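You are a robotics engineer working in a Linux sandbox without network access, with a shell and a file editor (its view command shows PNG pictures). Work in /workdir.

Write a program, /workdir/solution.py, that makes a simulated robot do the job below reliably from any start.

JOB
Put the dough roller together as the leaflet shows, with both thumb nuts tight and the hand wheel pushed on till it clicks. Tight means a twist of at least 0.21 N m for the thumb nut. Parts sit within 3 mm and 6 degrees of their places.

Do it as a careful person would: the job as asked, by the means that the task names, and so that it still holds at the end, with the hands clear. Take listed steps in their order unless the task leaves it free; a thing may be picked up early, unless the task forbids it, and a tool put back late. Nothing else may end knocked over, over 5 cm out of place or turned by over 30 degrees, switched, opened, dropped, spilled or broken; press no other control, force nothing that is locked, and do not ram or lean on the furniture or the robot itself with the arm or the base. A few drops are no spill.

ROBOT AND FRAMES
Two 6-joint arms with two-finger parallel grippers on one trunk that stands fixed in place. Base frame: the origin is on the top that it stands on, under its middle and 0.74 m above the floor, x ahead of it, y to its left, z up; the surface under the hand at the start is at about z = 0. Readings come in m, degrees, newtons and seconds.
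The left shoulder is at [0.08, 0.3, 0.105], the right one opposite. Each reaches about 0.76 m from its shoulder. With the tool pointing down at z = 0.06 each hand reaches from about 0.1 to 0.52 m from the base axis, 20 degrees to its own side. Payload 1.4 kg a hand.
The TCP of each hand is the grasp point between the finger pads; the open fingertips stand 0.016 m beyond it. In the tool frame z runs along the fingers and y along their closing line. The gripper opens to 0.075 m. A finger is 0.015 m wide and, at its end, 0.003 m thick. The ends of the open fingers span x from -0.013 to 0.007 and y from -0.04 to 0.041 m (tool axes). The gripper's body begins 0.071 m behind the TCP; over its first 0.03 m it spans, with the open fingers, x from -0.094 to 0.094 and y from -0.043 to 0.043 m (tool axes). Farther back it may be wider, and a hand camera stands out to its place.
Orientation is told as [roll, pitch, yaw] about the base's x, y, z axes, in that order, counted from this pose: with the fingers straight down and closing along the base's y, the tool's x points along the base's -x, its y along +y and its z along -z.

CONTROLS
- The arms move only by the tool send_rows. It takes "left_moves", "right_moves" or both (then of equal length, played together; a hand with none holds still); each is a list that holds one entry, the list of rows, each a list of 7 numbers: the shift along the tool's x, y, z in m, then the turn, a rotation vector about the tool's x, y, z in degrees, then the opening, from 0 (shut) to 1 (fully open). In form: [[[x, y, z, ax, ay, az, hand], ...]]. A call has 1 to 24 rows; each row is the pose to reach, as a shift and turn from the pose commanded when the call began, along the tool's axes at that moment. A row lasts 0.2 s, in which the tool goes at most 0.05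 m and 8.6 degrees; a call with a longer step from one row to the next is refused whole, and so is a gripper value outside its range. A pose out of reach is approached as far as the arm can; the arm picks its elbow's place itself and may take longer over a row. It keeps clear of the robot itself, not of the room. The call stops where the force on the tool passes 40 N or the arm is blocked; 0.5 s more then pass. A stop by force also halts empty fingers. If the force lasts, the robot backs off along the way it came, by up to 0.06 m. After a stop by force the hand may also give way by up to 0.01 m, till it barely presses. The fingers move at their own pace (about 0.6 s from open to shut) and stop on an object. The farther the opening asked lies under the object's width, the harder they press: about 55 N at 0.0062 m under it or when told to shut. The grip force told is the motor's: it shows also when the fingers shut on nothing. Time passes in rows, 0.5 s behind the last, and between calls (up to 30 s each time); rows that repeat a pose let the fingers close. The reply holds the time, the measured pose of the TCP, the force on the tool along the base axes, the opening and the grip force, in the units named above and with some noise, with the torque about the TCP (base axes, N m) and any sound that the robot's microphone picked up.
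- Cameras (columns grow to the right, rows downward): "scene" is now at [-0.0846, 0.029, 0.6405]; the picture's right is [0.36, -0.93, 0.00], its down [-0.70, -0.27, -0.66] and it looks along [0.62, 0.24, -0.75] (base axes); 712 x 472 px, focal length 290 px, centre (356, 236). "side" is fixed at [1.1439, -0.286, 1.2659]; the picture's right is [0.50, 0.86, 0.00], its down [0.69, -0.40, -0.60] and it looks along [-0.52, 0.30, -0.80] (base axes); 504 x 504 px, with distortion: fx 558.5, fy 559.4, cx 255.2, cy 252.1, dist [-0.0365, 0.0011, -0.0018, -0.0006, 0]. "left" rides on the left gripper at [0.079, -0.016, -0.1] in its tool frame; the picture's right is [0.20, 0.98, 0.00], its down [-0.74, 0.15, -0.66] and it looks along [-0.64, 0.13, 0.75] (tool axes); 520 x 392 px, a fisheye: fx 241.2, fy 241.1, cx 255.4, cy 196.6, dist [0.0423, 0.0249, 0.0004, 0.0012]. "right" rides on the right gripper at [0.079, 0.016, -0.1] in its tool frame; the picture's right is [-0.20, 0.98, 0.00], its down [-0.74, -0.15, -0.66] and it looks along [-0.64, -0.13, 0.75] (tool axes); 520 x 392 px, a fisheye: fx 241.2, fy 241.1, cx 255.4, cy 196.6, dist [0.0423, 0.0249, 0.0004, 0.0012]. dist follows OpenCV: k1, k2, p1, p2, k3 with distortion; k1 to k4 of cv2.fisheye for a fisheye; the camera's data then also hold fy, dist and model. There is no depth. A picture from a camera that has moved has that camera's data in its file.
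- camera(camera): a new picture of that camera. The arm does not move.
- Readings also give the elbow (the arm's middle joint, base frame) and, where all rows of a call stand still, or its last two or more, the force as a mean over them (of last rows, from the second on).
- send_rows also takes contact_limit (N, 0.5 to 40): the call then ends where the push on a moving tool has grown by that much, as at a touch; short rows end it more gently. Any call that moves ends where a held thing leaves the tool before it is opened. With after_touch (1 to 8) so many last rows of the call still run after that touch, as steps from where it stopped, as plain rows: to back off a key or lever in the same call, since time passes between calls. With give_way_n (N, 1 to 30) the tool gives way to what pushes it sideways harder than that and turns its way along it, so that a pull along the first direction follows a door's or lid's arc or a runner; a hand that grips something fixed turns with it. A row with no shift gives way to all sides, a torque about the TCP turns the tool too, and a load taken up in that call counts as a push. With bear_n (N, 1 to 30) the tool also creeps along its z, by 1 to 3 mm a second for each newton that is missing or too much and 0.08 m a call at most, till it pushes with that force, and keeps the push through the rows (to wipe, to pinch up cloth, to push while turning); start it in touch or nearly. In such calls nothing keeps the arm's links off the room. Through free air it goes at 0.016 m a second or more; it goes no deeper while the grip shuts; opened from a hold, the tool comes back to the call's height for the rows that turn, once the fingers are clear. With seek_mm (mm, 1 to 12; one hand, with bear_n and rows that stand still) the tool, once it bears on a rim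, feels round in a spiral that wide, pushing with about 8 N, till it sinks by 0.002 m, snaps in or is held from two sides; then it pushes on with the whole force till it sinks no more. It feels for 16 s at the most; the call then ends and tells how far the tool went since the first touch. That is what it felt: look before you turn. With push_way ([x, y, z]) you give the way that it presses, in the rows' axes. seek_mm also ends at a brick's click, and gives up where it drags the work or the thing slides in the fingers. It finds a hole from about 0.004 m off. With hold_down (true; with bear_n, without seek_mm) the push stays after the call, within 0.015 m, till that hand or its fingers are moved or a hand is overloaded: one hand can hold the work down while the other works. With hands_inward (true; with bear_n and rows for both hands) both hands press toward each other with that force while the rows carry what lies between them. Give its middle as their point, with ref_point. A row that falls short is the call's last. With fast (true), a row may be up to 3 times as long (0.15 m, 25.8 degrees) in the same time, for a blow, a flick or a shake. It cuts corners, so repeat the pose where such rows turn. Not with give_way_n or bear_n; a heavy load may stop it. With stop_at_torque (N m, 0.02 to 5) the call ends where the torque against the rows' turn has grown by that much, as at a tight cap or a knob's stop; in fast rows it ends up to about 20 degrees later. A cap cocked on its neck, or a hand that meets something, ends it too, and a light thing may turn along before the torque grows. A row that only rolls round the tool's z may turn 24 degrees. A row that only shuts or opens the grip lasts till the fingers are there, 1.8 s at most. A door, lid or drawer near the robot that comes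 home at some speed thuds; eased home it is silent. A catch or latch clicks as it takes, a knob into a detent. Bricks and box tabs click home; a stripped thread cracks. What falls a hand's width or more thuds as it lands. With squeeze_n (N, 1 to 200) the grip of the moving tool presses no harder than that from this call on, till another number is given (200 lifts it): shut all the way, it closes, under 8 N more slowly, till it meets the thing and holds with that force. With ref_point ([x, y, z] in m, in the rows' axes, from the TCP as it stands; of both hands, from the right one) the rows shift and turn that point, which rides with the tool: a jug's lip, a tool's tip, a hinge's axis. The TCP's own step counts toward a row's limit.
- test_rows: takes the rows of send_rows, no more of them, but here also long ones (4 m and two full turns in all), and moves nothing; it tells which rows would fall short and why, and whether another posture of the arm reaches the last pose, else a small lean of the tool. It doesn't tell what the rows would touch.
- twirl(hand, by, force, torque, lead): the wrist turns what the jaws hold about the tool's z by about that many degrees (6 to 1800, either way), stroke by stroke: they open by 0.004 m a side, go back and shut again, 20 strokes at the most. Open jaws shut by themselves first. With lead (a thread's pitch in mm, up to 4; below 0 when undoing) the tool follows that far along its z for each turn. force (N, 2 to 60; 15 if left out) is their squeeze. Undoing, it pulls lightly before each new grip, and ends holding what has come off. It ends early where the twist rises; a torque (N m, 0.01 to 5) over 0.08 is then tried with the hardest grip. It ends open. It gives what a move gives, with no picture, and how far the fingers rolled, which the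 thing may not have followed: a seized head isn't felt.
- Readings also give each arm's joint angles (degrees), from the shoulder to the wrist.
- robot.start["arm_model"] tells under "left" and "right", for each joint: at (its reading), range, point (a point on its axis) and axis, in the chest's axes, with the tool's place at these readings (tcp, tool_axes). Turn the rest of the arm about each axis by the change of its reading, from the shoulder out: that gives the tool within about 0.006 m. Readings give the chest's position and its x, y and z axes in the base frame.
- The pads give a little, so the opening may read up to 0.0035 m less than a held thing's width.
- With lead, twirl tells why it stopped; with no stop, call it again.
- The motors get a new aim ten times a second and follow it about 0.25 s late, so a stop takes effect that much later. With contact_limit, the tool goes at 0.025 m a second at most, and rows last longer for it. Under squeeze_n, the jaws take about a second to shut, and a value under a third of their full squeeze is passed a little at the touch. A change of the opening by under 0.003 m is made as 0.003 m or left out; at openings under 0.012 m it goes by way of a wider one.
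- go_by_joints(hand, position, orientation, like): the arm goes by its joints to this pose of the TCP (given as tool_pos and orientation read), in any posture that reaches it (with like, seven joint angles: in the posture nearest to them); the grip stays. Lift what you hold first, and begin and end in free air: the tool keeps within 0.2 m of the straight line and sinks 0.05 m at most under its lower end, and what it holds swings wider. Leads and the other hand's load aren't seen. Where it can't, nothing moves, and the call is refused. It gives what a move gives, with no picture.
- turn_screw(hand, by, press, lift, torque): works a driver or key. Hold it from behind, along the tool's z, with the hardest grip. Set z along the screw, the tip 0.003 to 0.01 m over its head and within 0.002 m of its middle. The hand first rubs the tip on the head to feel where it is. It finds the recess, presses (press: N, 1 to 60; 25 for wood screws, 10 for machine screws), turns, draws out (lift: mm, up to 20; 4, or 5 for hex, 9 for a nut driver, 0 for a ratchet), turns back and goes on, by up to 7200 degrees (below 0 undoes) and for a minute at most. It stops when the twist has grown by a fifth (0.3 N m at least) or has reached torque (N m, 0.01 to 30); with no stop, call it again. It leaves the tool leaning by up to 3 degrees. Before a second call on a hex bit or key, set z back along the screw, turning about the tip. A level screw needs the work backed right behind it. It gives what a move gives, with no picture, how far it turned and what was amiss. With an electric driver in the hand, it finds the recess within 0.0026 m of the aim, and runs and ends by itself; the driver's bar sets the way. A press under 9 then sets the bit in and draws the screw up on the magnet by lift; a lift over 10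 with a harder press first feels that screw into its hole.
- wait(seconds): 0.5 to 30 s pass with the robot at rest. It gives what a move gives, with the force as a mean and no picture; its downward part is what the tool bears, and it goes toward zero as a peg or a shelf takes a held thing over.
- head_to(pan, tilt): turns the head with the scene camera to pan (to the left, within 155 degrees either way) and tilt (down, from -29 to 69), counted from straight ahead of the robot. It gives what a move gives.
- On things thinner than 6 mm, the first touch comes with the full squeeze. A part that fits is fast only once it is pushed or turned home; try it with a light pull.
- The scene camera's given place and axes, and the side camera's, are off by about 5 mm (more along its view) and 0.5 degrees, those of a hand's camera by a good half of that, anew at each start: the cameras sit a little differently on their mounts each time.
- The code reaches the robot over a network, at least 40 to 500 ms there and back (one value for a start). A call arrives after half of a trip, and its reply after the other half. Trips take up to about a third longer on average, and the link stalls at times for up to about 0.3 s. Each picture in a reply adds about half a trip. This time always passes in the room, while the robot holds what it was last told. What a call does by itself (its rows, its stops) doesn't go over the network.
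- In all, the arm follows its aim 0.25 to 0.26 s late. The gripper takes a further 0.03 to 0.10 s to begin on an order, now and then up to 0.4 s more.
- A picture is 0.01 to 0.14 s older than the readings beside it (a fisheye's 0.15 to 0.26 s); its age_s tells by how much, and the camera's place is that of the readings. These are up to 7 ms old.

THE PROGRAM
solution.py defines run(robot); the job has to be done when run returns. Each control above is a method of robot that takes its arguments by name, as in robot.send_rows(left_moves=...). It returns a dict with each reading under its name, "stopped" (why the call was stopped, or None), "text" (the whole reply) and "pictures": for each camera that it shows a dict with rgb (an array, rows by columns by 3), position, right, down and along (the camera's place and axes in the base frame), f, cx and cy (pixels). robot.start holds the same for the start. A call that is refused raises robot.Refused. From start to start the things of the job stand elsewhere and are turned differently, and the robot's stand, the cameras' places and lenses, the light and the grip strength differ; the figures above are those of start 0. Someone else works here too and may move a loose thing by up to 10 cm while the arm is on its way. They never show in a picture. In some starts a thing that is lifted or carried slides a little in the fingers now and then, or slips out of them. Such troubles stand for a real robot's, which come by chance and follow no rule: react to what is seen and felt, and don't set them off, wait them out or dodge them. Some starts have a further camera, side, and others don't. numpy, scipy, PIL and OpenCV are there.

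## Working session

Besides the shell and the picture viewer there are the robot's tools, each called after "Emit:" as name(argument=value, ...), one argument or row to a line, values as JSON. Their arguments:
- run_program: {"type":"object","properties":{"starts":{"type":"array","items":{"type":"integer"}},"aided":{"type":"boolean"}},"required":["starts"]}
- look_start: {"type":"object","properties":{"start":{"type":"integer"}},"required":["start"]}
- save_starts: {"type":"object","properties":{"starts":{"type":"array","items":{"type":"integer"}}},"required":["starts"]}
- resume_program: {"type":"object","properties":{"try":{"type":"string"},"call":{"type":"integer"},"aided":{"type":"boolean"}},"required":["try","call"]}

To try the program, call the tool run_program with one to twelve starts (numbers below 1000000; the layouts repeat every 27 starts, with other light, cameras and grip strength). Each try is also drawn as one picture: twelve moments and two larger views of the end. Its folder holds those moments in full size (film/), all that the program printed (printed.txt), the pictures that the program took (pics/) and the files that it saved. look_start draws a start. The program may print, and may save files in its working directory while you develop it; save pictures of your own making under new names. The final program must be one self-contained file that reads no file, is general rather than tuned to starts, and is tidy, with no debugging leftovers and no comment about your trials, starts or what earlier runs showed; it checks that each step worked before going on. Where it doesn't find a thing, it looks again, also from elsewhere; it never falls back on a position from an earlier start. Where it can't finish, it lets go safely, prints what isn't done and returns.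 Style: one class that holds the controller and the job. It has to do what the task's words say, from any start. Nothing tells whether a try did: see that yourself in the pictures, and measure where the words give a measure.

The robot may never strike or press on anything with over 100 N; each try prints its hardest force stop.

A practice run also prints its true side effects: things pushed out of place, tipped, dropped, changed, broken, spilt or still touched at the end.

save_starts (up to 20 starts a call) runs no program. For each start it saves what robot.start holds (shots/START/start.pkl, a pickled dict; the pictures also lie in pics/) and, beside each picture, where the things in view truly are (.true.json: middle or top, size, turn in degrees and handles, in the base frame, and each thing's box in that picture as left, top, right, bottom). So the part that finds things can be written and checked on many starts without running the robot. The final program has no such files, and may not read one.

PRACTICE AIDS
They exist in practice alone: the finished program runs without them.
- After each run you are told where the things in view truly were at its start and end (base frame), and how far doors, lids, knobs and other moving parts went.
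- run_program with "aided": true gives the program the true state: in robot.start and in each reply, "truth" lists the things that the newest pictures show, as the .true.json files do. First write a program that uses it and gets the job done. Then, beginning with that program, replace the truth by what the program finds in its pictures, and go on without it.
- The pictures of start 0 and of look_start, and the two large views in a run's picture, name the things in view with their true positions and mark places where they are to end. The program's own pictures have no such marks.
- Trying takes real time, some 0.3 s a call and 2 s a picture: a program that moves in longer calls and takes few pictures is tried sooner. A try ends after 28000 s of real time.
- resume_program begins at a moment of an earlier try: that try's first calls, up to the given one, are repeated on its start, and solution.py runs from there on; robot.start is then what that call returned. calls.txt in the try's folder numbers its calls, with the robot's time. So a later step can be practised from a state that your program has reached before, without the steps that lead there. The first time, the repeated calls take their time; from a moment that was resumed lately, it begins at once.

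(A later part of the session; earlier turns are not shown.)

```bash
cd /workdir && ls runs/019_start0 && cat runs/019_start0/printed.txt | cut -c1-260
```

```text
calls.txt
data.pkl
film
film.png
o0083.jpg
o0090.jpg
o0092.jpg
o0096.jpg
o0099.jpg
o0103.jpg
o0107.jpg
o0109.jpg
o0112.jpg
o0116.jpg
o0119.jpg
o0121.jpg
o0123.jpg
o0125.jpg
o0128.jpg
o0130.jpg
o0133.jpg
pics
printed.txt
s0075_driveroller.pkl
s0087_put.pkl
s0135_end.pkl
solution.py
  75 ===== drive roller [ 0.  0. 67.] clock 178.6 real 3
  75   route left 2 to [ 75. -15.  95.  82.   0.   0.]
  76   route right 1 to [-130.   20.   62.   80.    0.    0.]
  77   route left 1 to [145.  45.  25.  80.   0.   0.]
  80   known wheel(505,-44) plate(301,31) plate(630,3) block(152,195) block(306,-183) cap(232,-49) cap(357,-48) nut(562,-243) nut(454,47) upper(230,555) drive(241,474) bridg(324,707)
  80   pick left drive roller at [241.3  474.03  31.2 ] yaw -81 merit -2.10 z [ 0.34 -0.   -0.94] stop None
  80     route left 2 to [ 44.  16.  99.  81. -14.  38.]
  83     sight left drive roller q 0.94 n 224 [-1.39 -1.79  1.5   0.06  0.08 -0.36] err [ 0.64  0.43 -0.87 -4.01 -1.56 -0.09] [-15.75   4.05]
  84     trim False [-1.79 -0.47  2.43 -0.17  0.43  0.08] -> [-1.79 -0.47  2.43 -0.17  0.43  0.08]
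  85     trim False [-1.98 -0.99  1.42  0.08  0.17 -0.13] -> [-1.98 -0.99  1.42  0.08  0.17 -0.13]
  87   picked True F [ 2.  2. -6.] w 43.3
  87   put_in
  87     route left 2 to [ -1. -17. 125.  36.   4. -93.]
  90     held True q 0.37 n 69 [-0.23 -0.01 -0.32 -0.    0.22  0.  ]
  90     sight left frame q 0.74 n 481 [ 1.55 -1.04  1.33 -0.09 -0.2  -0.13] err [ 0.67  0.34 -0.73 -4.03 -1.55 -0.07] [-15.45   3.92]
  92     held True q 0.87 n 163 [ 0.26  0.03 -0.3   0.   -0.37 -0.06]
  92     sight left frame q 0.69 n 312 [ 0.86 -0.24  2.08 -0.08 -0.29 -0.29] err [ 0.73  0.25 -0.55 -4.07 -1.52 -0.03] [-14.95   3.41]
  95     trim True [-1.88  1.86 -4.39  0.11  0.76 -0.35] -> [-0.23  0.87 -0.44 -0.34 -0.17 -0.2 ]
  96     held True q 0.86 n 162 [ 0.11  0.01 -0.06  0.   -0.06 -0.01]
  96     sight left frame q 0.75 n 332 [ 0.74 -0.52  2.15 -0.06 -0.34 -0.27] err [ 0.77  0.23 -0.47 -4.08 -1.5  -0.03] [-14.69   3.18]
  96     trim False [-0.29  0.62  0.06 -0.37 -0.28 -0.27] -> [-0.29  0.62  0.06 -0.37 -0.28 -0.27]
  96     let_down from [ 0.67 -0.61 14.94  0.37 -0.76  0.27]
  97     let_down False at [ 3.64 -0.78  8.74  0.65 -0.15 -0.1 ] F [-2.  1. -6.] w 43.3
  99     held True q 0.86 n 162 [ 0.03  0.    0.04  0.    0.05 -0.01]
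  99     sight left frame q 0.66 n 301 [ 0.73 -0.18  1.55  0.06 -0.25 -0.13] err [ 0.78  0.22 -0.41 -4.09 -1.5  -0.05] [-14.51   3.18]
 102     trim True [ 2.28  1.54 -4.48  0.07 -0.39  0.2 ] -> [ 0.65  1.3   0.25  0.1  -0.89  0.19]
 103     held True q 0.87 n 163 [ 0.01  0.    0.05 -0.    0.03  0.01]
 103     sight left frame q 0.65 n 291 [ 0.48 -0.43  1.32 -0.07 -0.24 -0.26] err [ 0.8   0.24 -0.39 -4.08 -1.48 -0.04] [-14.47   3.  ]
 106     trim True [ 0.42  1.17  0.27 -0.02 -0.92  0.04] -> [ 0.4   1.32  0.2  -0.32 -0.94  0.12]
 107     held True q 0.85 n 159 [-0.01  0.01 -0.12  0.   -0.1  -0.01]
 107     sight left frame q 0.59 n 266 [ 0.46 -0.65  0.77 -0.04 -0.01 -0.22] err [ 0.83  0.17 -0.29 -4.11 -1.46 -0.04] [-14.25   2.9 ]
 108     trim True [ 0.87  0.96 -0.25 -0.37 -0.71  0.04] -> [-0.66 -0.57 -0.93 -0.47 -0.33 -0.46]
 109     held True q 0.88 n 164 [ 0.01 -0.01  0.11 -0.    0.09  0.01]
 109     sight left frame q 0.47 n 218 [ 0.44 -0.52  0.37 -0.09  0.05 -0.17] err [ 0.85  0.11 -0.22 -4.14 -1.44 -0.03] [-14.11   2.76]
 109     trim False [-0.6  -0.41 -1.15 -0.48 -0.25 -0.37] -> [-0.6  -0.41 -1.15 -0.48 -0.25 -0.37]
 109     let_down from [ 2.56  0.52 16.15  0.49 -0.78  0.37]
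 110     let_down False at [4.43 0.33 8.17 0.61 0.33 0.21] F [-1. -0. -5.] w 43.3
 112     held True q 0.86 n 161 [-0.01  0.01 -0.04  0.   -0.04 -0.  ]
 112     sight left frame q 0.75 n 342 [ 0.23  0.28  1.65 -0.05 -0.22 -0.12] err [ 0.86  0.12 -0.18 -4.16 -1.43 -0.04] [-13.97   2.64]
 115     trim True [-1.95  0.95 -1.39 -0.09 -0.84 -0.05] -> [ 0.18 -0.3  -0.03 -0.43 -1.46 -0.29]
 116     held True q 0.85 n 159 [-0.02 -0.   -0.09 -0.   -0.06  0.  ]
 116     sight left frame q 0.63 n 333 [ 0.33 -0.01  0.39 -0.08  0.05 -0.04] err [ 0.86  0.07 -0.12 -4.18 -1.42 -0.02] [-13.84   2.55]
 116     trim False [ 0.78 -0.55 -1.25 -0.53 -1.19 -0.25] -> [ 0.78 -0.55 -1.25 -0.53 -1.19 -0.25]
 116     let_down from [-1.81  0.47 16.26  0.53  0.15  0.25]
 117     let_down False at [ 0.17 -0.46  9.77  0.78  0.86 -0.01] F [-4.  1. -4.] w 43.3
 119     held True q 0.87 n 162 [ 0.05  0.02  0.04  0.    0.02 -0.02]
 119     sight left frame q 0.75 n 357 [ 0.52  0.04  2.58  0.08 -0.43 -0.18] err [ 0.87  0.12 -0.09 -4.18 -1.41 -0.05] [-13.74   2.55]
 120     trim True [ 3.77  1.54  0.62  0.24 -1.48 -0.07] -> [ 0.02  0.05 -0.2  -0.5  -0.62 -0.31]
 121     held True q 0.86 n 162 [-0.03 -0.03  0.12 -0.    0.12  0.02]
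 121     sight left frame q 0.60 n 292 [ 0.01 -0.67 -0.18 -0.09  0.13 -0.14] err [ 0.88  0.08 -0.05 -4.21 -1.4  -0.05] [-13.68   2.5 ]
 122     trim True [ 0.24 -0.57 -2.93 -0.62 -0.03 -0.19] -> [ 0.11 -0.69  0.27 -0.25 -0.62 -0.48]
 123     held True q 0.86 n 162 [-0.01  0.03 -0.06  0.   -0.06 -0.02]
 123     sight left frame q 0.55 n 257 [ 0.36  0.04  1.37 -0.13 -0.14 -0.12] err [ 0.88  0.08 -0.01 -4.22 -1.37 -0.04] [-13.6   2.4]
 124     trim True [ 0.16  0.09  2.02 -0.35 -0.92 -0.52] -> [ 0.05 -0.02  0.06 -0.6  -0.52 -0.23]
 125     held True q 0.86 n 161 [-0.   -0.02  0.02 -0.   -0.    0.02]
 125     sight left frame q 0.55 n 250 [ 0.36  0.21  1.01 -0.03 -0.14 -0.18] err [ 0.88  0.08  0.01 -4.23 -1.35 -0.05] [-13.56   2.32]
 125     trim False [ 0.08  0.01 -0.14 -0.51 -0.54 -0.3 ] -> [ 0.08  0.01 -0.14 -0.51 -0.54 -0.3 ]
 125     let_down from [ 3.35  0.17 15.15  0.52 -0.49  0.3 ]
 126     let_down False at [ 4.25 -0.35  5.42  0.73  0.92  0.06] F [-2.  0. -6.] w 43.3
 128     held True q 0.85 n 160 [ 0.02  0.01 -0.02  0.    0.   -0.01]
 128     sight left frame q 0.67 n 312 [ 0.21 -0.4   1.07 -0.14 -0.17 -0.03] err [ 0.89  0.1   0.01 -4.23 -1.33 -0.04] [-13.54   2.29]
 129     trim True [-2.47  0.15 -2.33 -0.18 -0.77  0.27] -> [ 0.38  0.3   0.37  0.12 -1.86 -0.03]
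 130     held True q 0.86 n 162 [-0.03 -0.02 -0.12 -0.   -0.08  0.02]
 130     sight left frame q 0.66 n 328 [ 0.17  0.06 -0.61 -0.04  0.16  0.19] err [ 0.88  0.07  0.03 -4.24 -1.34 -0.02] [-13.52   2.31]
 132     trim True [ 0.91  0.62 -1.5   0.15 -1.51  0.17] -> [-0.62  0.15  0.34 -0.23 -1.54  0.04]
 133     held True q 0.85 n 160 [-0.   -0.03 -0.06 -0.    0.03 -0.01]
 133     sight left frame q 0.73 n 362 [ 0.08 -0.01 -0.43 -0.01  0.17 -0.01] err [ 0.88  0.03  0.06 -4.26 -1.34 -0.02] [-13.49   2.3 ]
 133     trim False [-0.65  0.05  0.39 -0.17 -1.51 -0.15] -> [-0.65  0.05  0.39 -0.17 -1.51 -0.15]
 133     let_down from [-1.83 -0.24 14.62  0.17  0.46  0.15]
 134     let_down False at [ 0.05 -0.84 10.22  0.36  0.87 -0.13] F [-2. -0. -2.] w 43.3
Traceback (most recent call last):
  File "solution.py", line 1478, in run
    script(A, extra)
    ~~~~~~^^^^^^^^^^
  File "solution.py", line 1494, in script
    A.work()
    ~~~~~~^^
  File "solution.py", line 1318, in work
    self.fit_part(kind, seat)
    ~~~~~~~~~~~~~^^^^^^^^^^^^
  File "solution.py", line 1373, in g
    out = f(self, *a, **k)
  File "solution.py", line 1310, in fit_part
    elif self.put_in(plan.arm, plan.seat):
         ~~~~~~~~~~~^^^^^^^^^^^^^^^^^^^^^
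  File "solution.py", line 1373, in g
    out = f(self, *a, **k)
  File "solution.py", line 1264, in put_in
    raise Trouble(f"the {thing.kind} doesn't go in")
<run_path>.Trouble: the drive roller doesn't go in
 135 lead [array([[-0.49, -1.06, -1.25, -0.86, -1.18, -0.45],
       [ 0.57,  1.22,  0.94,  2.05,  1.25,  1.04]]), array([[-0.32, -0.88, -1.2 , -1.  , -0.9 , -0.75],
       [ 0.56,  1.14,  0.7 ,  1.33,  1.1 ,  0.8 ]])] clock 306.4 real 285
```

```bash
cd /workdir && cat src/a_geom.py src/b_shape.py src/c_models.py
```

```text
"""Puts the dough roller together as its leaflet shows.

Every part is found by fitting its edge model to a picture. The hand's camera sees the held
part and the frame together, so a part is lined up by sight and then let down by feel.
Lengths are in metres and angles in radians, except in the models, which are in millimetres.
"""
from itertools import product
from types import SimpleNamespace as Record

import cv2
import numpy as np
from scipy.spatial.transform import Rotation

rad, norm = np.radians, np.linalg.norm
X, Y, Z = AXES = np.eye(3)
DOWN = np.diag([-1.0, 1.0, -1.0])


# ---------------------------------------------------------------- poses

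def unit(v):
    return v / (norm(v, axis=-1, keepdims=True) + 1e-12)


def rot(vector):
    return Rotation.from_rotvec(np.array(vector, float)).as_matrix()


def rotvec(R):
    return Rotation.from_matrix(np.array(R, float)).as_rotvec()


def pose(R=AXES, p=(0, 0, 0)):
    T = np.zeros(np.broadcast_shapes(np.shape(R)[:-2], np.shape(p)[:-1]) + (4, 4))
    T[..., :3, :3], T[..., :3, 3], T[..., 3, 3] = R, p, 1
    return T


def shift(p):
    return pose(AXES, p)


def planar(x, y, yaw, z=0.0):
    return pose(rot(np.multiply.outer(yaw, Z)), np.stack(np.broadcast_arrays(x, y, z), -1))


def inv(T):
    R = np.swapaxes(T[..., :3, :3], -1, -2)
    return pose(R, -(R @ T[..., :3, 3:])[..., 0])


def apply(T, P):
    return np.asarray(P) @ np.swapaxes(T[..., :3, :3], -1, -2) + (T[..., None, :3, 3] if T.ndim > 2 else T[:3, 3])


def twist(d):
    return pose(rot(d[3:]), d[:3])


def gap(A, B):
    """The shift and turn from pose A to pose B, along the outer axes."""
    return np.concatenate([B[..., :3, 3] - A[..., :3, 3],
                           rotvec(B[..., :3, :3] @ np.swapaxes(A[..., :3, :3], -1, -2))], -1)


def between(A, B, count):
    d = np.outer(np.arange(1, count + 1) / count, gap(A, B))
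    return pose(rot(d[:, 3:]) @ A[:3, :3], A[:3, 3] + d[:, :3])


def yaw_of(T):
    return np.arctan2(T[..., 1, 0] - T[..., 0, 1], T[..., 0, 0] + T[..., 1, 1])


def wrap(angle, period=2 * np.pi):
    return (angle + period / 2) % period - period / 2


# ---------------------------------------------------------------- the arm's kinematics
# Joints: heading, shoulder, elbow, wrist pitch, wrist yaw, roll. `side` is 1 on the left, -1 on the right.

UPPER, FORE, CRANK, WRIST = 0.264, np.hypot(0.245, 0.06), np.arctan2(0.06, 0.245), 0.074
SHOULDER = np.array([0.02, 0.105])
TOOL = np.array([0.044, 0.0, 0.1663])
LOW, HIGH = rad([-148, -88, 17, -88, -88, -118]), rad([148, 118, 175, 88, 88, 118])


def arm_base(side):
    return np.array([0.06, 0.3 * side, 0.0])


def forward(side, q):
    """The tool's pose, a point on each joint's axis, and these axes."""
    q = np.asarray(q, float)
    zero = 0 * q[..., 0]
    out = np.stack([np.cos(q[..., 0]), np.sin(q[..., 0]), zero], -1)
    across = np.cross(Z, out)
    pitch = np.cumsum(q[..., 1:4], -1)[..., None]
    points = [arm_base(side) + 0 * out, arm_base(side) + SHOULDER[0] * out + SHOULDER[1] * Z]
    for length, angle in zip((UPPER, FORE, WRIST), np.moveaxis(pitch, -2, 0) - np.reshape([0, CRANK, 0], (3,) + (1,) * q.ndim)):
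        link = np.sin(angle) * out + np.cos(angle) * Z
        points.append(points[-1] + length * link)
    hinge = np.cross(link, across)
    yaw, roll = q[..., 4:5], q[..., 5:6]
    z = np.cos(yaw) * link + np.sin(yaw) * across
    x = np.sin(roll) * np.cross(hinge, z) - np.cos(roll) * hinge
    R = np.stack([x, np.cross(z, x), z], -1)
    return (pose(R, points[-1] + R @ TOOL), np.stack(points + points[-1:], -2),
            np.stack([Z + 0 * out, across, across, across, hinge, z], -2))


def jacobian(side, q, point=None):
    T, points, axes = forward(side, q)
    return np.vstack([np.cross(axes, (T[:3, 3] if point is None else point) - points).T, axes.T])


def inverse(side, T):
    """Joint angles for tool poses; NaN beyond the arm's length."""
    x, z = T[..., :3, 0], T[..., :3, 2]
    w = T[..., :3, 3] - T[..., :3, :3] @ TOOL - arm_base(side)
    heading = np.arctan2(w[..., 1], w[..., 0])
    out = unit(w * [1, 1, 0])
    across = np.cross(Z, out)
    pitch = np.pi - np.arctan2((z * out).sum(-1), -z[..., 2])
    hinge = -np.cos(pitch)[..., None] * out + np.sin(pitch)[..., None] * Z
    roll = np.arctan2((x * np.cross(hinge, z)).sum(-1), -(x * hinge).sum(-1))
    r = (w * out).sum(-1) - SHOULDER[0] - WRIST * np.sin(pitch)
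    h = w[..., 2] - SHOULDER[1] - WRIST * np.cos(pitch)
    cos = (r * r + h * h - UPPER ** 2 - FORE ** 2) / (2 * UPPER * FORE)
    bend = np.arccos(np.where(np.abs(cos) <= 1, cos, np.nan))
    shoulder = np.arctan2(r, h) - np.arctan2(FORE * np.sin(bend), UPPER + FORE * np.cos(bend))
    return np.stack([heading, shoulder, bend + CRANK, wrap(pitch - shoulder - bend - CRANK),
                     np.arcsin(np.clip((z * across).sum(-1), -1, 1)), roll], -1)


# ---------------------------------------------------------------- solids and their edges

PLAIN, WHITE, RED, BLUE, BLACK, BRASS = range(6)


def box(x0, x1, y0, y1, z0, z1, tint=PLAIN, fillet=0.0, weight=1.0):
    a, b = np.array([x0, y0, z0]) / 1e3, np.array([x1, y1, z1]) / 1e3
    return Record(mid=(a + b) / 2, half=np.abs(b - a) / 2, axis=None, tint=tint, fillet=fillet / 1e3,
                  weight=weight, cut=False)


def rod(axis, u, v, radius, low, high, tint=PLAIN, weight=1.0, cut=False):
    """A cylinder along a coordinate axis; u and v are its other two coordinates."""
    return Record(mid=np.insert([u / 1e3, v / 1e3], axis, (low + high) / 2e3),
                  half=np.insert([radius / 1e3] * 2, axis, abs(high - low) / 2e3),
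                  axis=axis, tint=tint, fillet=0.0, weight=weight, cut=cut)


def clearance(solid, P):
    """Signed distance of points from a solid."""
    d = [np.abs(P[..., k] - solid.mid[k]) for k in range(3)]
    if solid.axis is None:
        d = np.array([a - half for a, half in zip(d, solid.half)])
    else:
        k, i, j = solid.axis, (solid.axis + 1) % 3, (solid.axis + 2) % 3
        d = np.array([d[k] - solid.half[k], np.hypot(d[i], d[j]) - solid.half[i]])
    return norm(np.maximum(d, 0), axis=0) + np.minimum(d.max(0), 0)


def distance(shape, P):
    d = np.min([clearance(s, P) for s in shape.solids], 0)
    for s in shape.cuts:
        d = np.maximum(d, -clearance(s, P))
    return d


def edge_samples(solid, step):
    """Rows of place, tangent, the two faces' normals, rounding radius, flank (of a rod) and weight."""
    mid, half, fillet, rows = solid.mid, solid.half, solid.fillet, []

    def spread(length):
        count = max(2, round(length / step))
        return (2 * np.arange(count)[:, None] + 1) / count - 1

    def add(P, tangent, first, second, radius, flank):
        rows.append(np.hstack([np.broadcast_to(a, (len(P), np.shape(a)[-1]))
                               for a in (P, tangent, first, second, [radius, flank, solid.weight])]))

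    for k in range(3) if solid.axis is None else [solid.axis]:
        e, u, v = np.roll(AXES, -k, 0)
        along = mid + spread(2 * half[k]) * (half[k] - fillet) * e
        for a in (-1, 1):
            if solid.axis is None:
                for b in (-1, 1):
                    add(along + (a * u + b * v) * (half - fillet), e, a * u, b * v, fillet, 0)
                continue
            radius = half @ u
            angle = np.pi * spread(max(2 * np.pi * radius, 10 * step))
            out = np.cos(angle) * u + np.sin(angle) * v
            add(mid + a * half * e + radius * out, np.cross(e, out), a * e, -out if solid.cut else out, 0, 0)
            if not solid.cut:
                add(along, e, u, v, radius, a)
    return np.vstack(rows)


def shape_of(parts, step=0.002):
    """A model: its solids, and points on the edges that remain when they are joined."""
    shape = Record(solids=[s for s in parts if not s.cut], cuts=[s for s in parts if s.cut], step=step, outlines={})
    rows = np.vstack([edge_samples(s, step) for s in parts if s.weight])
    first, second, radius, flank = rows[:, 6:9], rows[:, 9:12], rows[:, 12:13], rows[:, 13]
    corner = rows[:, :3] + radius * (first + second)
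    filled = [distance(shape, corner + 1.5e-4 * (a * first + b * second)) < 0 for a, b in product((-1, 1), repeat=2)]
    rows = rows[(flank != 0) | filled[0] & (np.sum(filled, 0) % 2 == 1)]
    shape.P, shape.tangent, shape.first, shape.second = (rows[:, k:k + 3] for k in (0, 3, 6, 9))
    shape.radius, shape.flank, shape.weight = rows[:, 12:].T
    shape.mid = np.array([s.mid for s in shape.solids])
    shape.half = np.array([s.half - 0.4 * s.fillet - 1e-4 for s in shape.solids])
    shape.round = np.array([(np.arange(3) != s.axis) & (s.axis is not None) for s in shape.solids])
    shape.tint = np.array([s.tint for s in shape.solids])
    low, high = (shape.mid - shape.half).min(0), (shape.mid + shape.half).max(0)
    shape.centre, shape.extent = (low + high) / 2, (high - low) / 2
    return shape


def ray_hits(shape, eye, rays):
    """How far along each ray (in its own length) it enters each solid; inf where it misses."""
    start, rays = eye - shape.mid, np.where(np.abs(rays) < 1e-9, 1e-9, rays)
    near, far = -np.inf, np.inf
    for k in range(3):
        middle, width = -start[:, k] / rays[:, k:k + 1], shape.half[:, k] / np.abs(rays[:, k:k + 1])
        near, far = np.maximum(near, middle - width), np.minimum(far, middle + width)
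    rods = shape.round.any(1)
    if rods.any():
        plane, start = shape.round[rods], start[rods]
        a, b = rays ** 2 @ plane.T, rays @ (start * plane).T
        square = b * b - a * ((start ** 2 * plane).sum(1) - (shape.half[rods] * plane).max(1) ** 2)
        root = np.sqrt(np.maximum(square, 0))
        near[:, rods] = np.where(square > 0, np.maximum(near[:, rods], (-b - root) / a), np.inf)
        far[:, rods] = np.minimum(far[:, rods], (root - b) / a)
    return np.where((near < far) & (far > 0), near, np.inf)


def seen_edges(shape, eye):
    """The edge points that the shape itself doesn't hide: index, place, outward direction."""
    sight = shape.P - eye
    faces = (shape.first * sight).sum(1) < 0, (shape.second * sight).sum(1) < 0
    out, ridge = unit(np.cross(shape.tangent, sight)), unit(shape.first + shape.second)
    out *= np.where(shape.flank != 0, shape.flank, np.sign((out * ridge).sum(1) + 1e-12))[:, None]
    rim = (faces[0] != faces[1]) | (shape.flank != 0)
    square = sight - shape.tangent * (sight * shape.tangent).sum(1, keepdims=True)
    near = np.minimum(shape.radius / norm(square, axis=1), 1)[:, None]
    P = shape.P + shape.radius[:, None] * np.where(rim[:, None], np.sqrt(1 - near ** 2) * out - near * unit(square), ridge)
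    index = np.flatnonzero(faces[0] | rim)
    rays = P[index] - eye
    index = index[ray_hits(shape, eye, rays).min(1) > 1 - 6e-4 / norm(rays, axis=1)]
    return index, P[index], out[index]


def outline(shape, eye, count=80):
    """Points where a coloured solid ends, seen from about there: place, outward direction, tint."""
    direction, level = np.round(4 * unit(eye - shape.centre)), round(2 * np.log2(norm(eye - shape.centre)))
    key = (*direction, level)
    if key not in shape.outlines:
        eye = shape.centre + unit(direction + 0.01) * 2 ** (level / 2)
        index, P, out = seen_edges(shape, eye)
        hits = [ray_hits(shape, eye, P + way * 0.002 * out - eye) for way in (-1, 1)]
        inner, outer = (np.where(np.isfinite(h.min(1)), shape.tint[h.argmin(1)], PLAIN) for h in hits)
        share = norm(np.cross(shape.tangent[index], unit(P - eye)), axis=1) * (inner != PLAIN) * (inner != outer)
        share = share / np.sqrt(np.bincount(inner, share)[inner] + 1e-9)
        pick = np.searchsorted(np.cumsum(share), (np.arange(count) + 0.5) / count * share.sum())
        shape.outlines[key] = np.column_stack([P, out, inner])[pick] if len(P) else np.zeros((count, 7))
    return shape.outlines[key]


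# ---------------------------------------------------------------- the things, in millimetres
# Each is modelled as it sits in the roller: x away from the robot, y along the rollers to the gears, z up.

CHEEK, STUD, PLATE_X, PLATE_Y = 116.0, 28.3, 68.0, 80.5
SLOT_FLOOR, POST_TOP, STUD_TOP, PIN_TOP, REST_TOP, REST_PIN_TOP = 47.0, 135.9, 159.2, 145.2, 75.6, 86.9
BRASS_HEIGHT, BLUE_HEIGHT, BRIDGE_PLATE = 20.0, 48.0, 6.0


def frame_solids():
    solids = [box(-104, 104, -140, 140, 0, 4, WHITE)]
    for s in (-1, 1):
        solids += [box(-39.6, 39.6, s * 108.1, s * 123.9, 4, SLOT_FLOOR, RED, 0.9),
                   box(s * 34.6, s * 39.9, -108.1, 108.1, 4, 37.1, RED, 0.5),
                   rod(2, STUD, s * CHEEK, 3.9, POST_TOP, STUD_TOP), rod(2, -STUD, s * CHEEK, 2.8, POST_TOP, PIN_TOP)]
        for r in (-1, 1):
            solids += [box(r * 15.7, r * 39.6, s * 108.1, s * 123.9, SLOT_FLOOR, POST_TOP, RED, 0.9),
                       box(r * 48.4, r * 88.5, s * 72.8, s * 88.4, 4, REST_TOP, PLAIN, 0.6),
                       rod(2, r * PLATE_X, s * PLATE_Y, 3, REST_TOP, REST_PIN_TOP)]
    return solids


def block_solids(height, tint, grooves):
    return ([box(-14.4, 14.4, -8.8, 8.8, 0, height, tint, 0.3)]
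            + [box(-20.4, 20.4, s * 8.8, s * 12.7, 0, height, tint, 0.3) for s in (-1, 1)]
            + [rod(1, 0, z, 6.5, -12.7, 12.7, cut=True) for z in grooves])


def roller_solids(stub):
    return [rod(1, 0, 0, 22.2, -90.1, 90.1, WHITE), rod(1, 0, 0, 13, -98.3, 98.3), rod(1, 0, 0, 5.9, -stub, 134),
            rod(1, 0, 0, 24.3, 134, 143, BLACK, 0.05)]


def bridge_solids():
    solids = [box(-11.2, 11.2, -104, 104, 5, 6, WHITE), box(-10.7, 10.7, -69.5, 69.5, 6, 19.9, BLACK, 0.7)]
    for s in (-1, 1):
        solids += [box(-40.4, 40.4, s * 104, s * 128.3, 5, 6, WHITE), box(-40.4, 40.4, s * 104, s * 128.3, 0, 4.5, weight=0)]
        solids += [rod(2, r * STUD, s * CHEEK, 4.4, 5, 6, cut=True) for r in (-1, 1)]
    return solids


SHAPES = {
    "frame": shape_of(frame_solids()),
    "bearing": shape_of(block_solids(BRASS_HEIGHT, BRASS, [BRASS_HEIGHT]), 0.001),
    "cap": shape_of(block_solids(BRASS_HEIGHT, BRASS, [0]), 0.001),
    "block": shape_of(block_solids(BLUE_HEIGHT, BLUE, [0, BLUE_HEIGHT]), 0.001),
    "drive roller": shape_of(roller_solids(160)),
    "upper roller": shape_of(roller_solids(134.5)),
    "bridge": shape_of(bridge_solids(), 0.0015),
    "nut": shape_of([rod(2, 0, 0, 16.1, 0, 11.6, BLACK, 0.4), rod(2, 0, 0, 4.6, 0, 11.6, cut=True)], 0.001),
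    "plate": shape_of([box(-27.5, 27.5, -95.7, 95.7, 0, 10, WHITE, 0.3)]
                      + [rod(2, 0, s * PLATE_Y, 4.5, 0, 10, cut=True) for s in (-1, 1)], 0.0015),
    "wheel": shape_of([rod(1, 0, 0, 42, -8, 8, RED), rod(1, 0, 0, 16, -9, 9, RED), rod(1, 0, 0, 7.3, -9, 9, cut=True),
                       rod(1, 0, 33.5, 8, -37, -8, BLACK, 0.3)] + [rod(1, 0, 0, 33.9, s * 7, s * 8, cut=True) for s in (-1, 1)], 0.0015),
    "leaflet": shape_of([box(0, 3, -212, 212, 0, 303, WHITE)], 0.006),
}

# How each thing stands at the start, above its place on the table.
RESTS = {kind: np.eye(4) for kind in SHAPES} | {
    "drive roller": shift(0.033 * Z), "upper roller": shift(0.033 * Z), "wheel": shift(0.0505 * Z),
    "leaflet": pose(rot(rad(30) * Y))}

# The turn about the upright after which a thing looks the same, or within which it is sought.
PERIODS = {"nut": 0.1, "bearing": np.pi, "cap": np.pi, "block": np.pi, "plate": np.pi, "bridge": np.pi,
           "frame": np.pi, "leaflet": np.pi}

# The left hand's camera in the tool frame, and its fingers' outlines from their inner faces. The right is mirrored.
MOUNT = pose(Rotation.from_matrix([[0.20282, -0.73845, -0.64308], [0.97922, 0.15315, 0.13296],
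                                   [0.0003, -0.65669, 0.75416]]).as_matrix(), [0.07905, -0.0161, -0.1001])
FINGERS = np.array([
    [[5.6, 24.3, -68.0], [7.1, 22.7, -49.3], [7.1, 7.1, -12.4], [7.3, 2.5, 12.9],
     [-4.0, 0.3, 15.3], [-19.7, 0.5, -2.1], [-45.7, 2.0, -33.2], [-80.0, 2.0, -68.0]],
    [[6.6, -25.0, -61.5], [6.8, -24.9, -54.4], [6.6, -7.4, -12.3], [7.1, -2.8, 11.7],
     [-3.0, 0.2, 14.4], [-20.8, -0.3, -2.9], [-51.7, -1.9, -46.6], [-80.0, -2.0, -68.0]]]) / 1e3
FULL_OPENING = 0.075
```

```bash
cd /workdir && cat src/d_vision.py src/e_hand.py
```

```text
# ---------------------------------------------------------------- pictures

def ramp(value, zero, one):
    return np.clip((value - zero) / (one - zero), 0, 1)


def view_of(picture):
    """A picture made ready for fitting: its lens, its colours, and where it is usable."""
    rgb = picture["rgb"].astype(np.float32)
    axes = np.array([picture["right"], picture["down"], picture["along"]], float).T
    view = Record(pose=pose(rot(rotvec(axes)), picture["position"]), fisheye=picture.get("model") == "fisheye",
                  focal=np.array([picture["f"], picture.get("fy", picture["f"])]),
                  centre=np.array([picture["cx"], picture["cy"]]), dist=picture.get("dist"), rgb=picture["rgb"],
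                  sees=lambda P: P[:, 2] > 0.02)
    view.colour = cv2.GaussianBlur(rgb @ np.float32([[1 / 3, 1.2, 0.5], [1 / 3, -1.2, 0.5], [1 / 3, 0, -1]]), (0, 0), 0.6)
    view.free = np.zeros(rgb.shape[:2], np.uint8)
    view.free[2:-2, 2:-2] = 1
    if view.fisheye:
        view.free[norm(np.indices(rgb.shape[:2]).T - view.centre[::-1], axis=-1).T > 285] = 0
    view.whole = view.free.copy()
    return view


def tints_of(view):
    """For each tint, how much each pixel looks like it rather than like the wooden table."""
    rgb, usable = view.rgb.astype(np.float32), view.free > 0
    r, g, b = np.moveaxis(np.log(cv2.GaussianBlur(rgb, (0, 0), 0.8) + 25), -1, 0)
    light, red, yellow = (r + g + b) / 3, 1.6 * (r - g), 1.2 * ((r + g) / 2 - b)
    grey = usable & (np.abs(red) < 0.22) & (np.abs(yellow) < 0.25) & (light > 4.0)
    if grey.sum() > 500:
        red, yellow = red - np.percentile(red[grey], 20), yellow - np.percentile(yellow[grey], 15)
    wood = np.float32(usable & (light > 4.3) & (red > 0.15) & (red < 0.75) & (yellow > 0.17) & (yellow < 1.6 * red) & (yellow > 0.8 * red))
    wide = [cv2.GaussianBlur(cv2.resize(wood * a, None, fx=0.25, fy=0.25, interpolation=cv2.INTER_AREA), (0, 0), 5)
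            + 0.01 * np.median(a[wood > 0] if wood.any() else a) for a in (light, red, yellow, 1 + 0 * light)]
    table = [cv2.resize(a / wide[3], rgb.shape[1::-1]) for a in wide[:3]]
    light, hue = light - table[0], (red + yellow) / np.maximum(table[1] + table[2], 0.3)
    tints = np.zeros((6,) + rgb.shape[:2], np.float32)
    tints[WHITE] = ramp(hue, 0.65, 0.35) * ramp(yellow, -0.25, -0.15) * ramp(light, -0.2, 0.1)
    tints[RED] = ramp(red - table[1], 0.1, 0.35) * ramp(red - yellow, 0.05, 0.2)
    tints[BLUE] = ramp(yellow, -0.05, -0.2)
    tints[BLACK] = ramp(hue + 0.5 * np.minimum(light + 0.2, 0), 0.7, 0.4) * ramp(yellow, -0.25, -0.1) * ramp(light, 0.15, -0.15)
    shine = ramp(light, 0.08, 0.22) * ramp(hue + light, 0.55, 0.8)
    tints[BRASS] = np.maximum(ramp(yellow - table[2], 0.12, 0.3), shine) * ramp(hue, 0.15, 0.35) * ramp(red - yellow, 0.3, 0.15)
    return tints


def project(view, P):
    """Pixels of points in the camera's frame."""
    if not view.fisheye:
        return P[..., :2] / np.maximum(P[..., 2:], 1e-3) * view.focal + view.centre
    off = np.hypot(P[..., 0], P[..., 1]) + 1e-12
    angle = np.minimum(np.arctan2(off, P[..., 2]), 1.4)
    bent = angle * np.polyval([*view.dist[::-1], 1], angle * angle)
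    return P[..., :2] * (bent / off)[..., None] * view.focal + view.centre


def sample(image, pixels):
    flat = pixels.astype(np.float32).reshape(len(pixels), -1, 2)
    return cv2.remap(image, flat, None, cv2.INTER_LINEAR).reshape(pixels.shape[:-1] + image.shape[2:])


def read(view, T, P):
    """The colours along a band of points on a thing at T (base frame), its mean tints, and whether all of it is seen."""
    pixels = project(view, apply(inv(view.pose) @ T, P))
    return Record(colour=sample(view.colour, pixels).mean(1), tints=[sample(t, pixels).mean() for t in view.tints],
                  seen=sample(view.free, pixels).min() > 0)


def finger_lines(side, width):
    return (FINGERS + np.array([[Y], [-Y]]) * width / 2) * [1, side, 1]


def hide(view, P, border=2):
    """Marks the picture as unusable within the hull of these points (camera frame)."""
    hull = cv2.convexHull(np.int32(np.clip(project(view, P), -5000, 5000).round()))
    cv2.fillPoly(view.free, [hull], 0)
    cv2.polylines(view.free, [hull], True, 0, 2 * border)


def hide_hand(view, side, width, mount):
    share = np.linspace(0, 1, 5)[:, None, None]
    body = np.array([[8, -62, -68], [8, 0, -68], [8, 62, -68], [8, 62, -110], [8, -62, -110]]) / 1e3
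    roots = [line[0] + np.array([[6, 0, 0], [-90, 0, 0], [6, -line[0, 1] * 1e3, 0], [-90, -line[0, 1] * 1e3, 0]]) / 1e3
             for line in finger_lines(side, width)]
    for corners in (*finger_lines(side, width), body, *roots):
        hide(view, apply(inv(mount), (corners * share + np.roll(corners, 1, 0) * (1 - share)).reshape(-1, 3)))


def hide_balls(view, balls):
    """Marks the picture as unusable behind these balls (base frame)."""
    P = apply(inv(view.pose), balls[:, :3])
    for pixel, depth, radius in zip(project(view, P), P[:, 2], balls[:, 3]):
        if depth > 0.1 and norm(pixel) < 3000:
            cv2.circle(view.free, tuple(map(int, pixel)), int(1.15 * view.focal[0] * radius / depth + 4), 0, -1)


def past_fingers(P, eye, width):
    """Which points (tool frame) the hand's camera sees beside or before the fingers."""
    seen = P[:, 2] > -0.06
    for axis, level in ((0, 0.007), (1, width / 2), (1, -width / 2)):
        share = (level - eye[axis]) / (P[:, axis] - eye[axis] + 1e-12)
        x, y, z = (eye + share[:, None] * (P - eye)).T * 1e3
        thick = np.interp(-z, [-15, 12, 50], [3, 8, 24])
        inside = (z < 16) & (x < 7.5) & (x > np.interp(-z, [-16, 2, 33, 68], [-6, -22, -48, -82]))
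        inside &= (np.abs(y) > 500 * width - 0.8) & (np.abs(y) < 500 * width + thick + 1)
        seen &= ~(inside & (share > 0) & (share < 1.004))
    return seen


def finger_edges(side, width):
    """Points on the fingers' outlines: place, tangent and weight, as edges_in gives them."""
    P, tangent = [], []
    for line, (k, count) in product(finger_lines(side, width), ((0, 5), (1, 20), (2, 10), (4, 14), (5, 10))):
        P.append(line[k] + np.linspace(0.1, 0.9, count)[:, None] * (line[k + 1] - line[k]))
        tangent.append(np.tile(0.002 * unit(line[k + 1] - line[k]), (count, 1)))
    return np.vstack(P), np.vstack(tangent), np.ones(sum(map(len, P)))


def find_mount(view, side, width):
    """Where the hand's camera sits in the tool frame, from the fingers that it sees."""
    nominal = inv(np.diag([1, side, 1, 1]) @ MOUNT @ np.diag([side, 1, 1, 1]))
    edges = P, tangent, _ = finger_edges(side, width)
    pixels = project(view, apply(nominal, P))
    normals = unit(project(view, apply(nominal, P + 0.01 * tangent)) - pixels)[:, ::-1] * [1, -1]
    middles = pixels.reshape(2, -1, 2).mean(1).repeat(len(P) // 2, 0)
    normals *= np.sign(((pixels - middles) * normals).sum(1))[:, None]
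    shifts = np.array(list(product(np.arange(-0.012, 0.0121, 0.0015), repeat=3)))
    pixels = project(view, apply(nominal, P + shifts[:, None]))
    light = np.log(cv2.GaussianBlur(view.colour[..., 0], (0, 0), 1.0) + 15)
    contrast = np.clip(sample(light, pixels + 2 * normals) - sample(light, pixels - 2 * normals), -0.3, 0.3).mean(1)
    found = align(view, edges, nominal @ shift(shifts[contrast.argmax()]), nominal, variance(3, 3, 3, 0.2, 0.2, 0.2), (3, 2, 2, 1.5))
    return inv(found.pose), found.quality


def edges_in(view, shape, T, others=()):
    """The visible edge points of a shape at pose T; `others` are (shape, pose) that may hide them. Camera frame."""
    index, P, _ = seen_edges(shape, inv(T)[:3, 3])
    rays = apply(T, P)
    keep = np.flatnonzero((sample(view.free, project(view, rays)) > 0) & view.sees(rays)) if len(P) else index
    for other, where in others:
        back = inv(where)
        keep = keep[ray_hits(other, back[:3, 3], rays[keep] @ back[:3, :3].T).min(1) > 0.997]
    return P[keep], shape.tangent[index[keep]] * shape.step, shape.weight[index[keep]]


def match(view, pixels, normals, reach):
    """The offset along each normal to the likeliest edge in the picture, and how clear that edge is."""
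    step = 0.5 if reach < 4 else 1.0
    across = np.arange(-reach - 1.5 * step - 0.5, reach + 1.5 * step + 0.51, step)
    along = np.multiply.outer([-1.0, 0, 1], normals[:, ::-1] * [1, -1]).swapaxes(0, 1)
    strip = sample(view.colour, pixels[:, None, None] + across[:, None, None] * normals[:, None, None] + along[:, None]).mean(2)
    k = round(1 / step)
    slope = norm(strip[:, k:] - strip[:, :-k], axis=-1) / (strip[..., 0].mean(1, keepdims=True) + 25)
    across = (across[k:] + across[:-k]) / 2
    peak = (slope[:, 1:-1] >= slope[:, 2:]) & (slope[:, 1:-1] > slope[:, :-2])
    best = (peak * np.sqrt(np.minimum(slope[:, 1:-1], 0.2)) * np.exp(-(across[1:-1] / reach) ** 2)).argmax(1) + 1
    rows = np.arange(len(best))
    a, b, c = (slope[rows, best + k] for k in (-1, 0, 1))
    offset = across[best] + step * np.clip(0.5 * (a - c) / (a - 2 * b + c - 1e-9), -0.5, 0.5)
    return offset, ramp(b, 0.015, 0.075) * peak[rows, best - 1] * (sample(view.free, pixels + offset[:, None] * normals) > 0)


def align(view, edges, T, prior, spread, reaches):
    """Moves pose T till the edge points lie on the picture's edges. `spread` is the prior's covariance.

    A seventh unknown lets the outline swell by a fraction of a pixel, as blur makes it do."""
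    P, tangent, weight = edges
    if len(P) < 8:
        return Record(pose=T, quality=0.0, support=0.0, information=np.zeros((6, 6)))
    stiffness = np.eye(7) / 0.2 ** 2
    stiffness[:6, :6] = np.linalg.inv(spread)
    for reach in reaches:
        Q = apply(T, P)
        pixels = project(view, Q)
        run = (project(view, Q + 0.01 * tangent @ T[:3, :3].T) - pixels) * 100
        normals = unit(run)[:, ::-1] * [1, -1]
        offset, clear = match(view, pixels, normals, reach)
        share = weight * np.minimum(1, norm(run, axis=1) / 2)
        slope = np.stack([((project(view, Q + 1e-5 * e) - pixels) * normals).sum(1) * 1e5 for e in T[:3, :3].T], 1)
        swell = (slope * (P - P.mean(0))).sum(1)
        J = np.column_stack([slope, np.cross(P, slope), unit(swell) * np.sqrt(len(P))])
        back, d = np.r_[gap(np.eye(4), inv(T) @ prior), 0], np.zeros(7)
        for scale in (0.6, 0.6, 0.25, 0.25, 0.25):
            trust = share * clear / (1 + ((offset - J @ d) / max(0.5, reach * scale)) ** 2) ** 2
            H = (J.T * trust) @ J
            d = np.linalg.solve(H + stiffness, J.T @ (trust * offset) + stiffness @ back)
        T = T @ twist(d[:6])
    support = (share * clear * (np.abs(offset - J @ d) < 0.8)).sum()
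    return Record(pose=T, quality=support / share.sum(), support=support,
                  information=H[:6, :6] - np.outer(H[6, :6], H[6, :6]) / (H[6, 6] + stiffness[6, 6]))


def fit(view, shape, T, spread, others=(), prior=None, wide=False):
    prior = T if prior is None else prior
    for reaches in [(14, 10, 7)] * wide + [(4, 3, 3), (2, 2, 1.5)]:
        found = align(view, edges_in(view, shape, T, others), T, prior, spread, reaches)
        T = found.pose
    return found


def agreement(view, shape, poses, depth):
    """For each pose (camera frame), how well the colours change across the shape's outline."""
    eyes = inv(poses)[:, :3, 3] - shape.centre
    _, first, group = np.unique(np.round(np.column_stack([4 * unit(eyes), 2 * np.log2(norm(eyes, axis=1))])),
                                axis=0, return_index=True, return_inverse=True)
    marks = np.float32([outline(shape, eye + shape.centre) for eye in eyes[first]])[group]
    poses, stack, score, usable = np.float32(poses), view.tints.reshape(6, -1), 0, True
    height, width = view.free.shape
    for way in (-1, 1):
        pixels = project(view, apply(poses, marks[..., :3] + way * depth * marks[..., 3:6]))
        cell = np.int32(np.clip(pixels[..., 1] + 0.5, 0, height - 1)) * width + np.int32(np.clip(pixels[..., 0] + 0.5, 0, width - 1))
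        score, usable = score - way * stack[marks[..., 6].astype(int), cell], usable & (view.free.ravel()[cell] > 0)
    return (score * usable).sum(1) / np.maximum(usable.sum(1), 0.6 * usable.shape[1])


def climb(view, shape, poses, spread, rounds=5, count=300):
    """A random search round these poses (camera frame), narrowing as it goes. Gives the best and its score."""
    random, root = np.random.default_rng(0), np.linalg.cholesky(spread + 1e-14 * np.eye(6))
    pixel = norm(apply(poses[0], shape.centre)) / view.focal[0]
    reach = np.sqrt(np.diag(spread)[:3].max() + np.diag(spread)[3:].max() * shape.extent.max() ** 2 / 2)
    for k in range(rounds):
        steps = random.normal(size=(count, 6)) @ root.T * 0.55 ** k
        poses = np.concatenate([poses, poses[np.arange(count) % len(poses)] @ pose(rot(steps[:, 3:]), steps[:, :3])])
        score = agreement(view, shape, poses, float(np.clip(reach * 0.55 ** k / 2, 1.5 * pixel, 0.008)))
        poses = poses[np.argsort(-score)[:8]]
    return poses[0], score.max()


def variance(*sigma):
    """A pose's covariance from its spread: three lengths in mm, three angles in degrees."""
    return np.diag(np.r_[np.array(sigma[:3]) / 1e3, rad(sigma[3:])] ** 2)


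def spot(view, kind, centre, radius, count, allowed=None):
    """Looks for things of a kind that stand on the table round `centre`. Gives fits in the base frame, best first."""
    shape, rest, eye = SHAPES[kind], RESTS[kind], inv(view.pose)
    size = norm(shape.extent[:2])
    step = float(np.clip(size / 6, 0.005, 0.012))
    grid = np.array(list(product(np.arange(-radius, radius + step, step), repeat=2))) + centre[:2]
    main = max(shape.solids, key=lambda s: (s.tint != PLAIN) * s.half.prod() * (norm(s.mid[:2]) < 0.02))
    grid = np.column_stack([grid, 0 * grid[:, 0] + apply(rest, main.mid)[2]])
    pixels = project(view, apply(eye, grid)).reshape(round(len(grid) ** 0.5), -1, 2)
    likely = np.where(sample(view.free, pixels) > 0, sample(view.tints[main.tint], pixels), size > 0.15).ravel() > 0.3
    grid = grid[likely | (kind in ("leaflet", "frame"))]
    grid = grid[allowed(grid)] if allowed and len(grid) else grid
    if not len(grid):
        return []
    period = PERIODS.get(kind, 2 * np.pi)
    yaws = np.arange(-period / 2, period / 2, min(1.6 * step / size, 0.5))
    pick = np.random.default_rng(0).permutation(len(grid) * len(yaws))[:30000]
    spots = np.column_stack([grid[pick // len(yaws), :2], yaws[pick % len(yaws)]])
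    poses = eye @ planar(*spots.T) @ rest
    score = np.concatenate([agreement(view, shape, poses[k:k + 3000], min(0.8 * step, 0.008)) for k in range(0, len(poses), 3000)])
    turn = np.degrees(yaws[1] - yaws[0]) if len(yaws) > 1 else 0.1
    level = np.kron(np.eye(2), rest[:3, :3].T)
    found = []
    while len(found) < count and score.max() > 0.15:
        close = norm(spots[:, :2] - spots[score.argmax(), :2], axis=1) < max(0.03, 0.35 * size)
        tries, left = [], np.where(close, score, -1)
        while len(tries) < 3 and left.max() > 0.65 * score.max():
            best = left.argmax()
            T, colour = climb(view, shape, poses[best:best + 1], level @ variance(*[step * 1e3] * 2, 1.5, 0, 0, turn) @ level.T, 4, 150)
            tries.append(fit(view, shape, T, level @ variance(5, 5, 2, 0.5, 0.5, 8) @ level.T))
            tries[-1].colour = colour
            left[np.abs(wrap(spots[:, 2] - spots[best, 2], period)) < 0.6] = -1
        found.append(max(tries, key=lambda f: f.quality + 2 * f.colour))
        found[-1].pose = view.pose @ found[-1].pose
        score[close] = -1
    return sorted(found, key=lambda f: -f.quality - f.colour)


# ---------------------------------------------------------------- the hand's bulk, and ways to hold things

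def hand_balls(side, width):
    """Rows of place (tool frame) and radius that fill the hand."""
    rows = [(x, y, -85.5, 14.5) for x, y in product(np.linspace(-80, -7, 6), np.linspace(-29, 29, 5))]
    for t in np.linspace(0, 1, 9):
        rows += [(-89 + 91 * t, y, -76, 5) for y in (-38, 38)] + [(x, -38 + 76 * t, -76, 5) for x in (-89, 2)]
    rows += [(-44, 0, z, 30) for z in (-120, -145)] + [(89, -18 * side, -112, 20)] + [(x, 0, -135, 14) for x in (0, 30, 60)]
    for z, r in ((13.5, 2), (9, 2), (4.5, 2.2), (0, 2.4), (-6, 3), (-13, 3.8), (-22, 5.5), (-33, 7.5), (-46, 10), (-60, 11)):
        far = np.interp(-z, [-15.3, 2, 33, 68], [-4, -20, -46, -80])
        rows += [(x, s * (500 * width + r), z, r) for x in np.linspace(7 - r, far + r, 5) for s in (-1, 1)]
    return np.array(rows) / 1e3


def link_balls(points):
    """Balls along the arm's links, from the points on its joints' axes."""
    balls = []
    for first, radius, count in ((1, 0.045, 7), (2, 0.04, 8), (3, 0.04, 3)):
        share = np.linspace(0, 1, count)[:, None]
        P = points[..., first, None, :] * (1 - share) + points[..., first + 1, None, :] * share
        balls.append(np.concatenate([P, 0 * P[..., :1] + radius], -1))
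    return np.concatenate(balls, -2)


def room_for(P, radius, obstacles, enough=0.03):
    """The least distance of each set of balls from the obstacles, which are (shape, pose)."""
    radius, flat = np.broadcast_to(radius, P.shape[:-1]).ravel(), P.reshape(-1, 3).T.copy()
    room = np.full(len(radius), enough)
    for shape, T in obstacles:
        middle, half = apply(T, shape.centre), np.abs(T[:3, :3]) @ shape.extent + enough
        near = np.flatnonzero(flat[2] - radius < middle[2] + half[2])
        for k in (0, 1):
            near = near[np.abs(flat[k, near] - middle[k]) - radius[near] < half[k]]
        if len(near):
            room[near] = np.minimum(room[near], distance(shape, apply(inv(T), flat[:, near].T)) - radius[near])
    return room.reshape(P.shape[:-1]).min(-1)


TIP = np.array([0.001, 0, 0.012])


def holds(points, headings, leans, best_lean, tilts=(0,), tip=TIP):
    """Tool poses in a part's frame with the fingertips at these points (mm), and how awkward each is."""
    rows = np.array([(*p, h, lean, t) for p, h, lean, t in product(points, headings, leans, tilts)])
    R = Rotation.from_euler("ZXY", rows[:, [3, 5, 4]] * [1, 1, -1], degrees=True).as_matrix() @ DOWN
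    return pose(R, rows[:, :3] / 1e3 - R @ tip), ((rows[:, 4] - best_lean) / 50) ** 2 + (rows[:, 5] / 40) ** 2


def turned(axis, degrees):
    return pose(rot(np.outer(rad(degrees), axis)))


def handling(grasps, width, entry, turns, fall=0.0, way=Z, mass=0.0, turn_cost=0.0, above=None, tolerance=(0.6, 0.6, 2.5, 2, 2, 1.5)):
    """How a kind of part is held (`width`) and where it begins to engage (`entry`, along `way` from its seat).

    `turns` are the ways round in which it may go in, and `fall` is how far it may slide home by itself."""
    return Record(grasps=grasps[0], cost=grasps[1], width=width / 1e3, entry=entry / 1e3, turns=turns, fall=fall / 1e3,
                  way=way, mass=mass, above=(above or entry + 28) / 1e3, tolerance=variance(*tolerance), turn_cost=turn_cost + np.zeros(len(turns)))


LEANS, HALF_TURN = range(-40, 56, 5), turned(Z, [0, 180])
LOWER_AXIS = SLOT_FLOOR + BRASS_HEIGHT
UPPER_AXIS = LOWER_AXIS + BLUE_HEIGHT
ROLLER = dict(grasps=holds([(0, 0, 0)], (-90, 90), LEANS, -15, range(-30, 31, 10), 0 * TIP), width=44, entry=9, mass=0.68,
              turns=turned(Y, range(-40, 41, 10)), turn_cost=(np.arange(-40, 41, 10) / 35) ** 2, tolerance=(0.8, 0.8, 2.5, 0.7, 6, 0.5))
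HANDLING = {
    "bearing": handling(holds([(0, 0, 11)], (0, 180), LEANS, 10), 25.4, POST_TOP - SLOT_FLOOR, HALF_TURN, 45, mass=0.08),
    "block": handling(holds([(0, 0, 30)], (0, 180), LEANS, 10), 25.4, POST_TOP - LOWER_AXIS, HALF_TURN, 20, mass=0.04),
    "cap": handling(holds([(0, 0, 16)], (0, 180), LEANS, 10), 25.4, POST_TOP - UPPER_AXIS, HALF_TURN, 15, mass=0.08),
    "drive roller": handling(above=POST_TOP - LOWER_AXIS + 20, **ROLLER),
    "upper roller": handling(above=POST_TOP - UPPER_AXIS + 25, **ROLLER),
    "bridge": handling(holds([(0, 0, 11)], (-90, 90), LEANS, -15), 22, STUD_TOP - POST_TOP,
                       (turned(Y, [0, -4, -8, -12])[:, None] @ HALF_TURN).reshape(-1, 4, 4), 8,
                       mass=0.2, turn_cost=np.repeat([0, 0.6, 1.2, 2.0], 2), tolerance=(0.4, 0.4, 2, 0.7, 2, 0.2)),
    "nut": handling(holds([(0, 0, 7.5)], range(0, 360, 20), range(0, 56, 5), 20), 32, STUD_TOP - POST_TOP - BRIDGE_PLATE,
                    turned(Z, range(0, 360, 20))),
    "plate": handling(holds([(0, 0, 7)], (-90, 90), LEANS, -15), 55, REST_PIN_TOP - REST_TOP, HALF_TURN, 5),
    "wheel": handling(holds([(-29, 0, 5)], (0,), range(10, 61, 5), 25), 16, 20, turned(Y, range(-30, 31, 10)), way=-Y),
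}

# Look-alikes are sought together, and large things first.
ROLLERS = ("drive roller", "upper roller")
FAMILIES = [ROLLERS, ("wheel",), ("plate",), ("bridge",), ("block",), ("bearing", "cap"), ("nut",)]

# The leaflet's steps: a kind of part, and its seats in the frame.
STEPS = [(kind, [shift(np.array(seat) / 1e3) for seat in seats]) for kind, seats in (
    ("bearing", [(0, s * CHEEK, SLOT_FLOOR) for s in (1, -1)]),
    ("drive roller", [(0, 0, LOWER_AXIS)]),
    ("block", [(0, s * CHEEK, LOWER_AXIS) for s in (1, -1)]),
    ("upper roller", [(0, 0, UPPER_AXIS)]),
    ("cap", [(0, s * CHEEK, UPPER_AXIS) for s in (1, -1)]),
    ("bridge", [(0, 0, POST_TOP)]),
    ("nut", [(STUD, s * CHEEK, POST_TOP + BRIDGE_PLATE) for s in (1, -1)]),
    ("plate", [(s * PLATE_X, 0, REST_TOP) for s in (1, -1)]),
    ("wheel", [(0, -145, LOWER_AXIS)]))]
```

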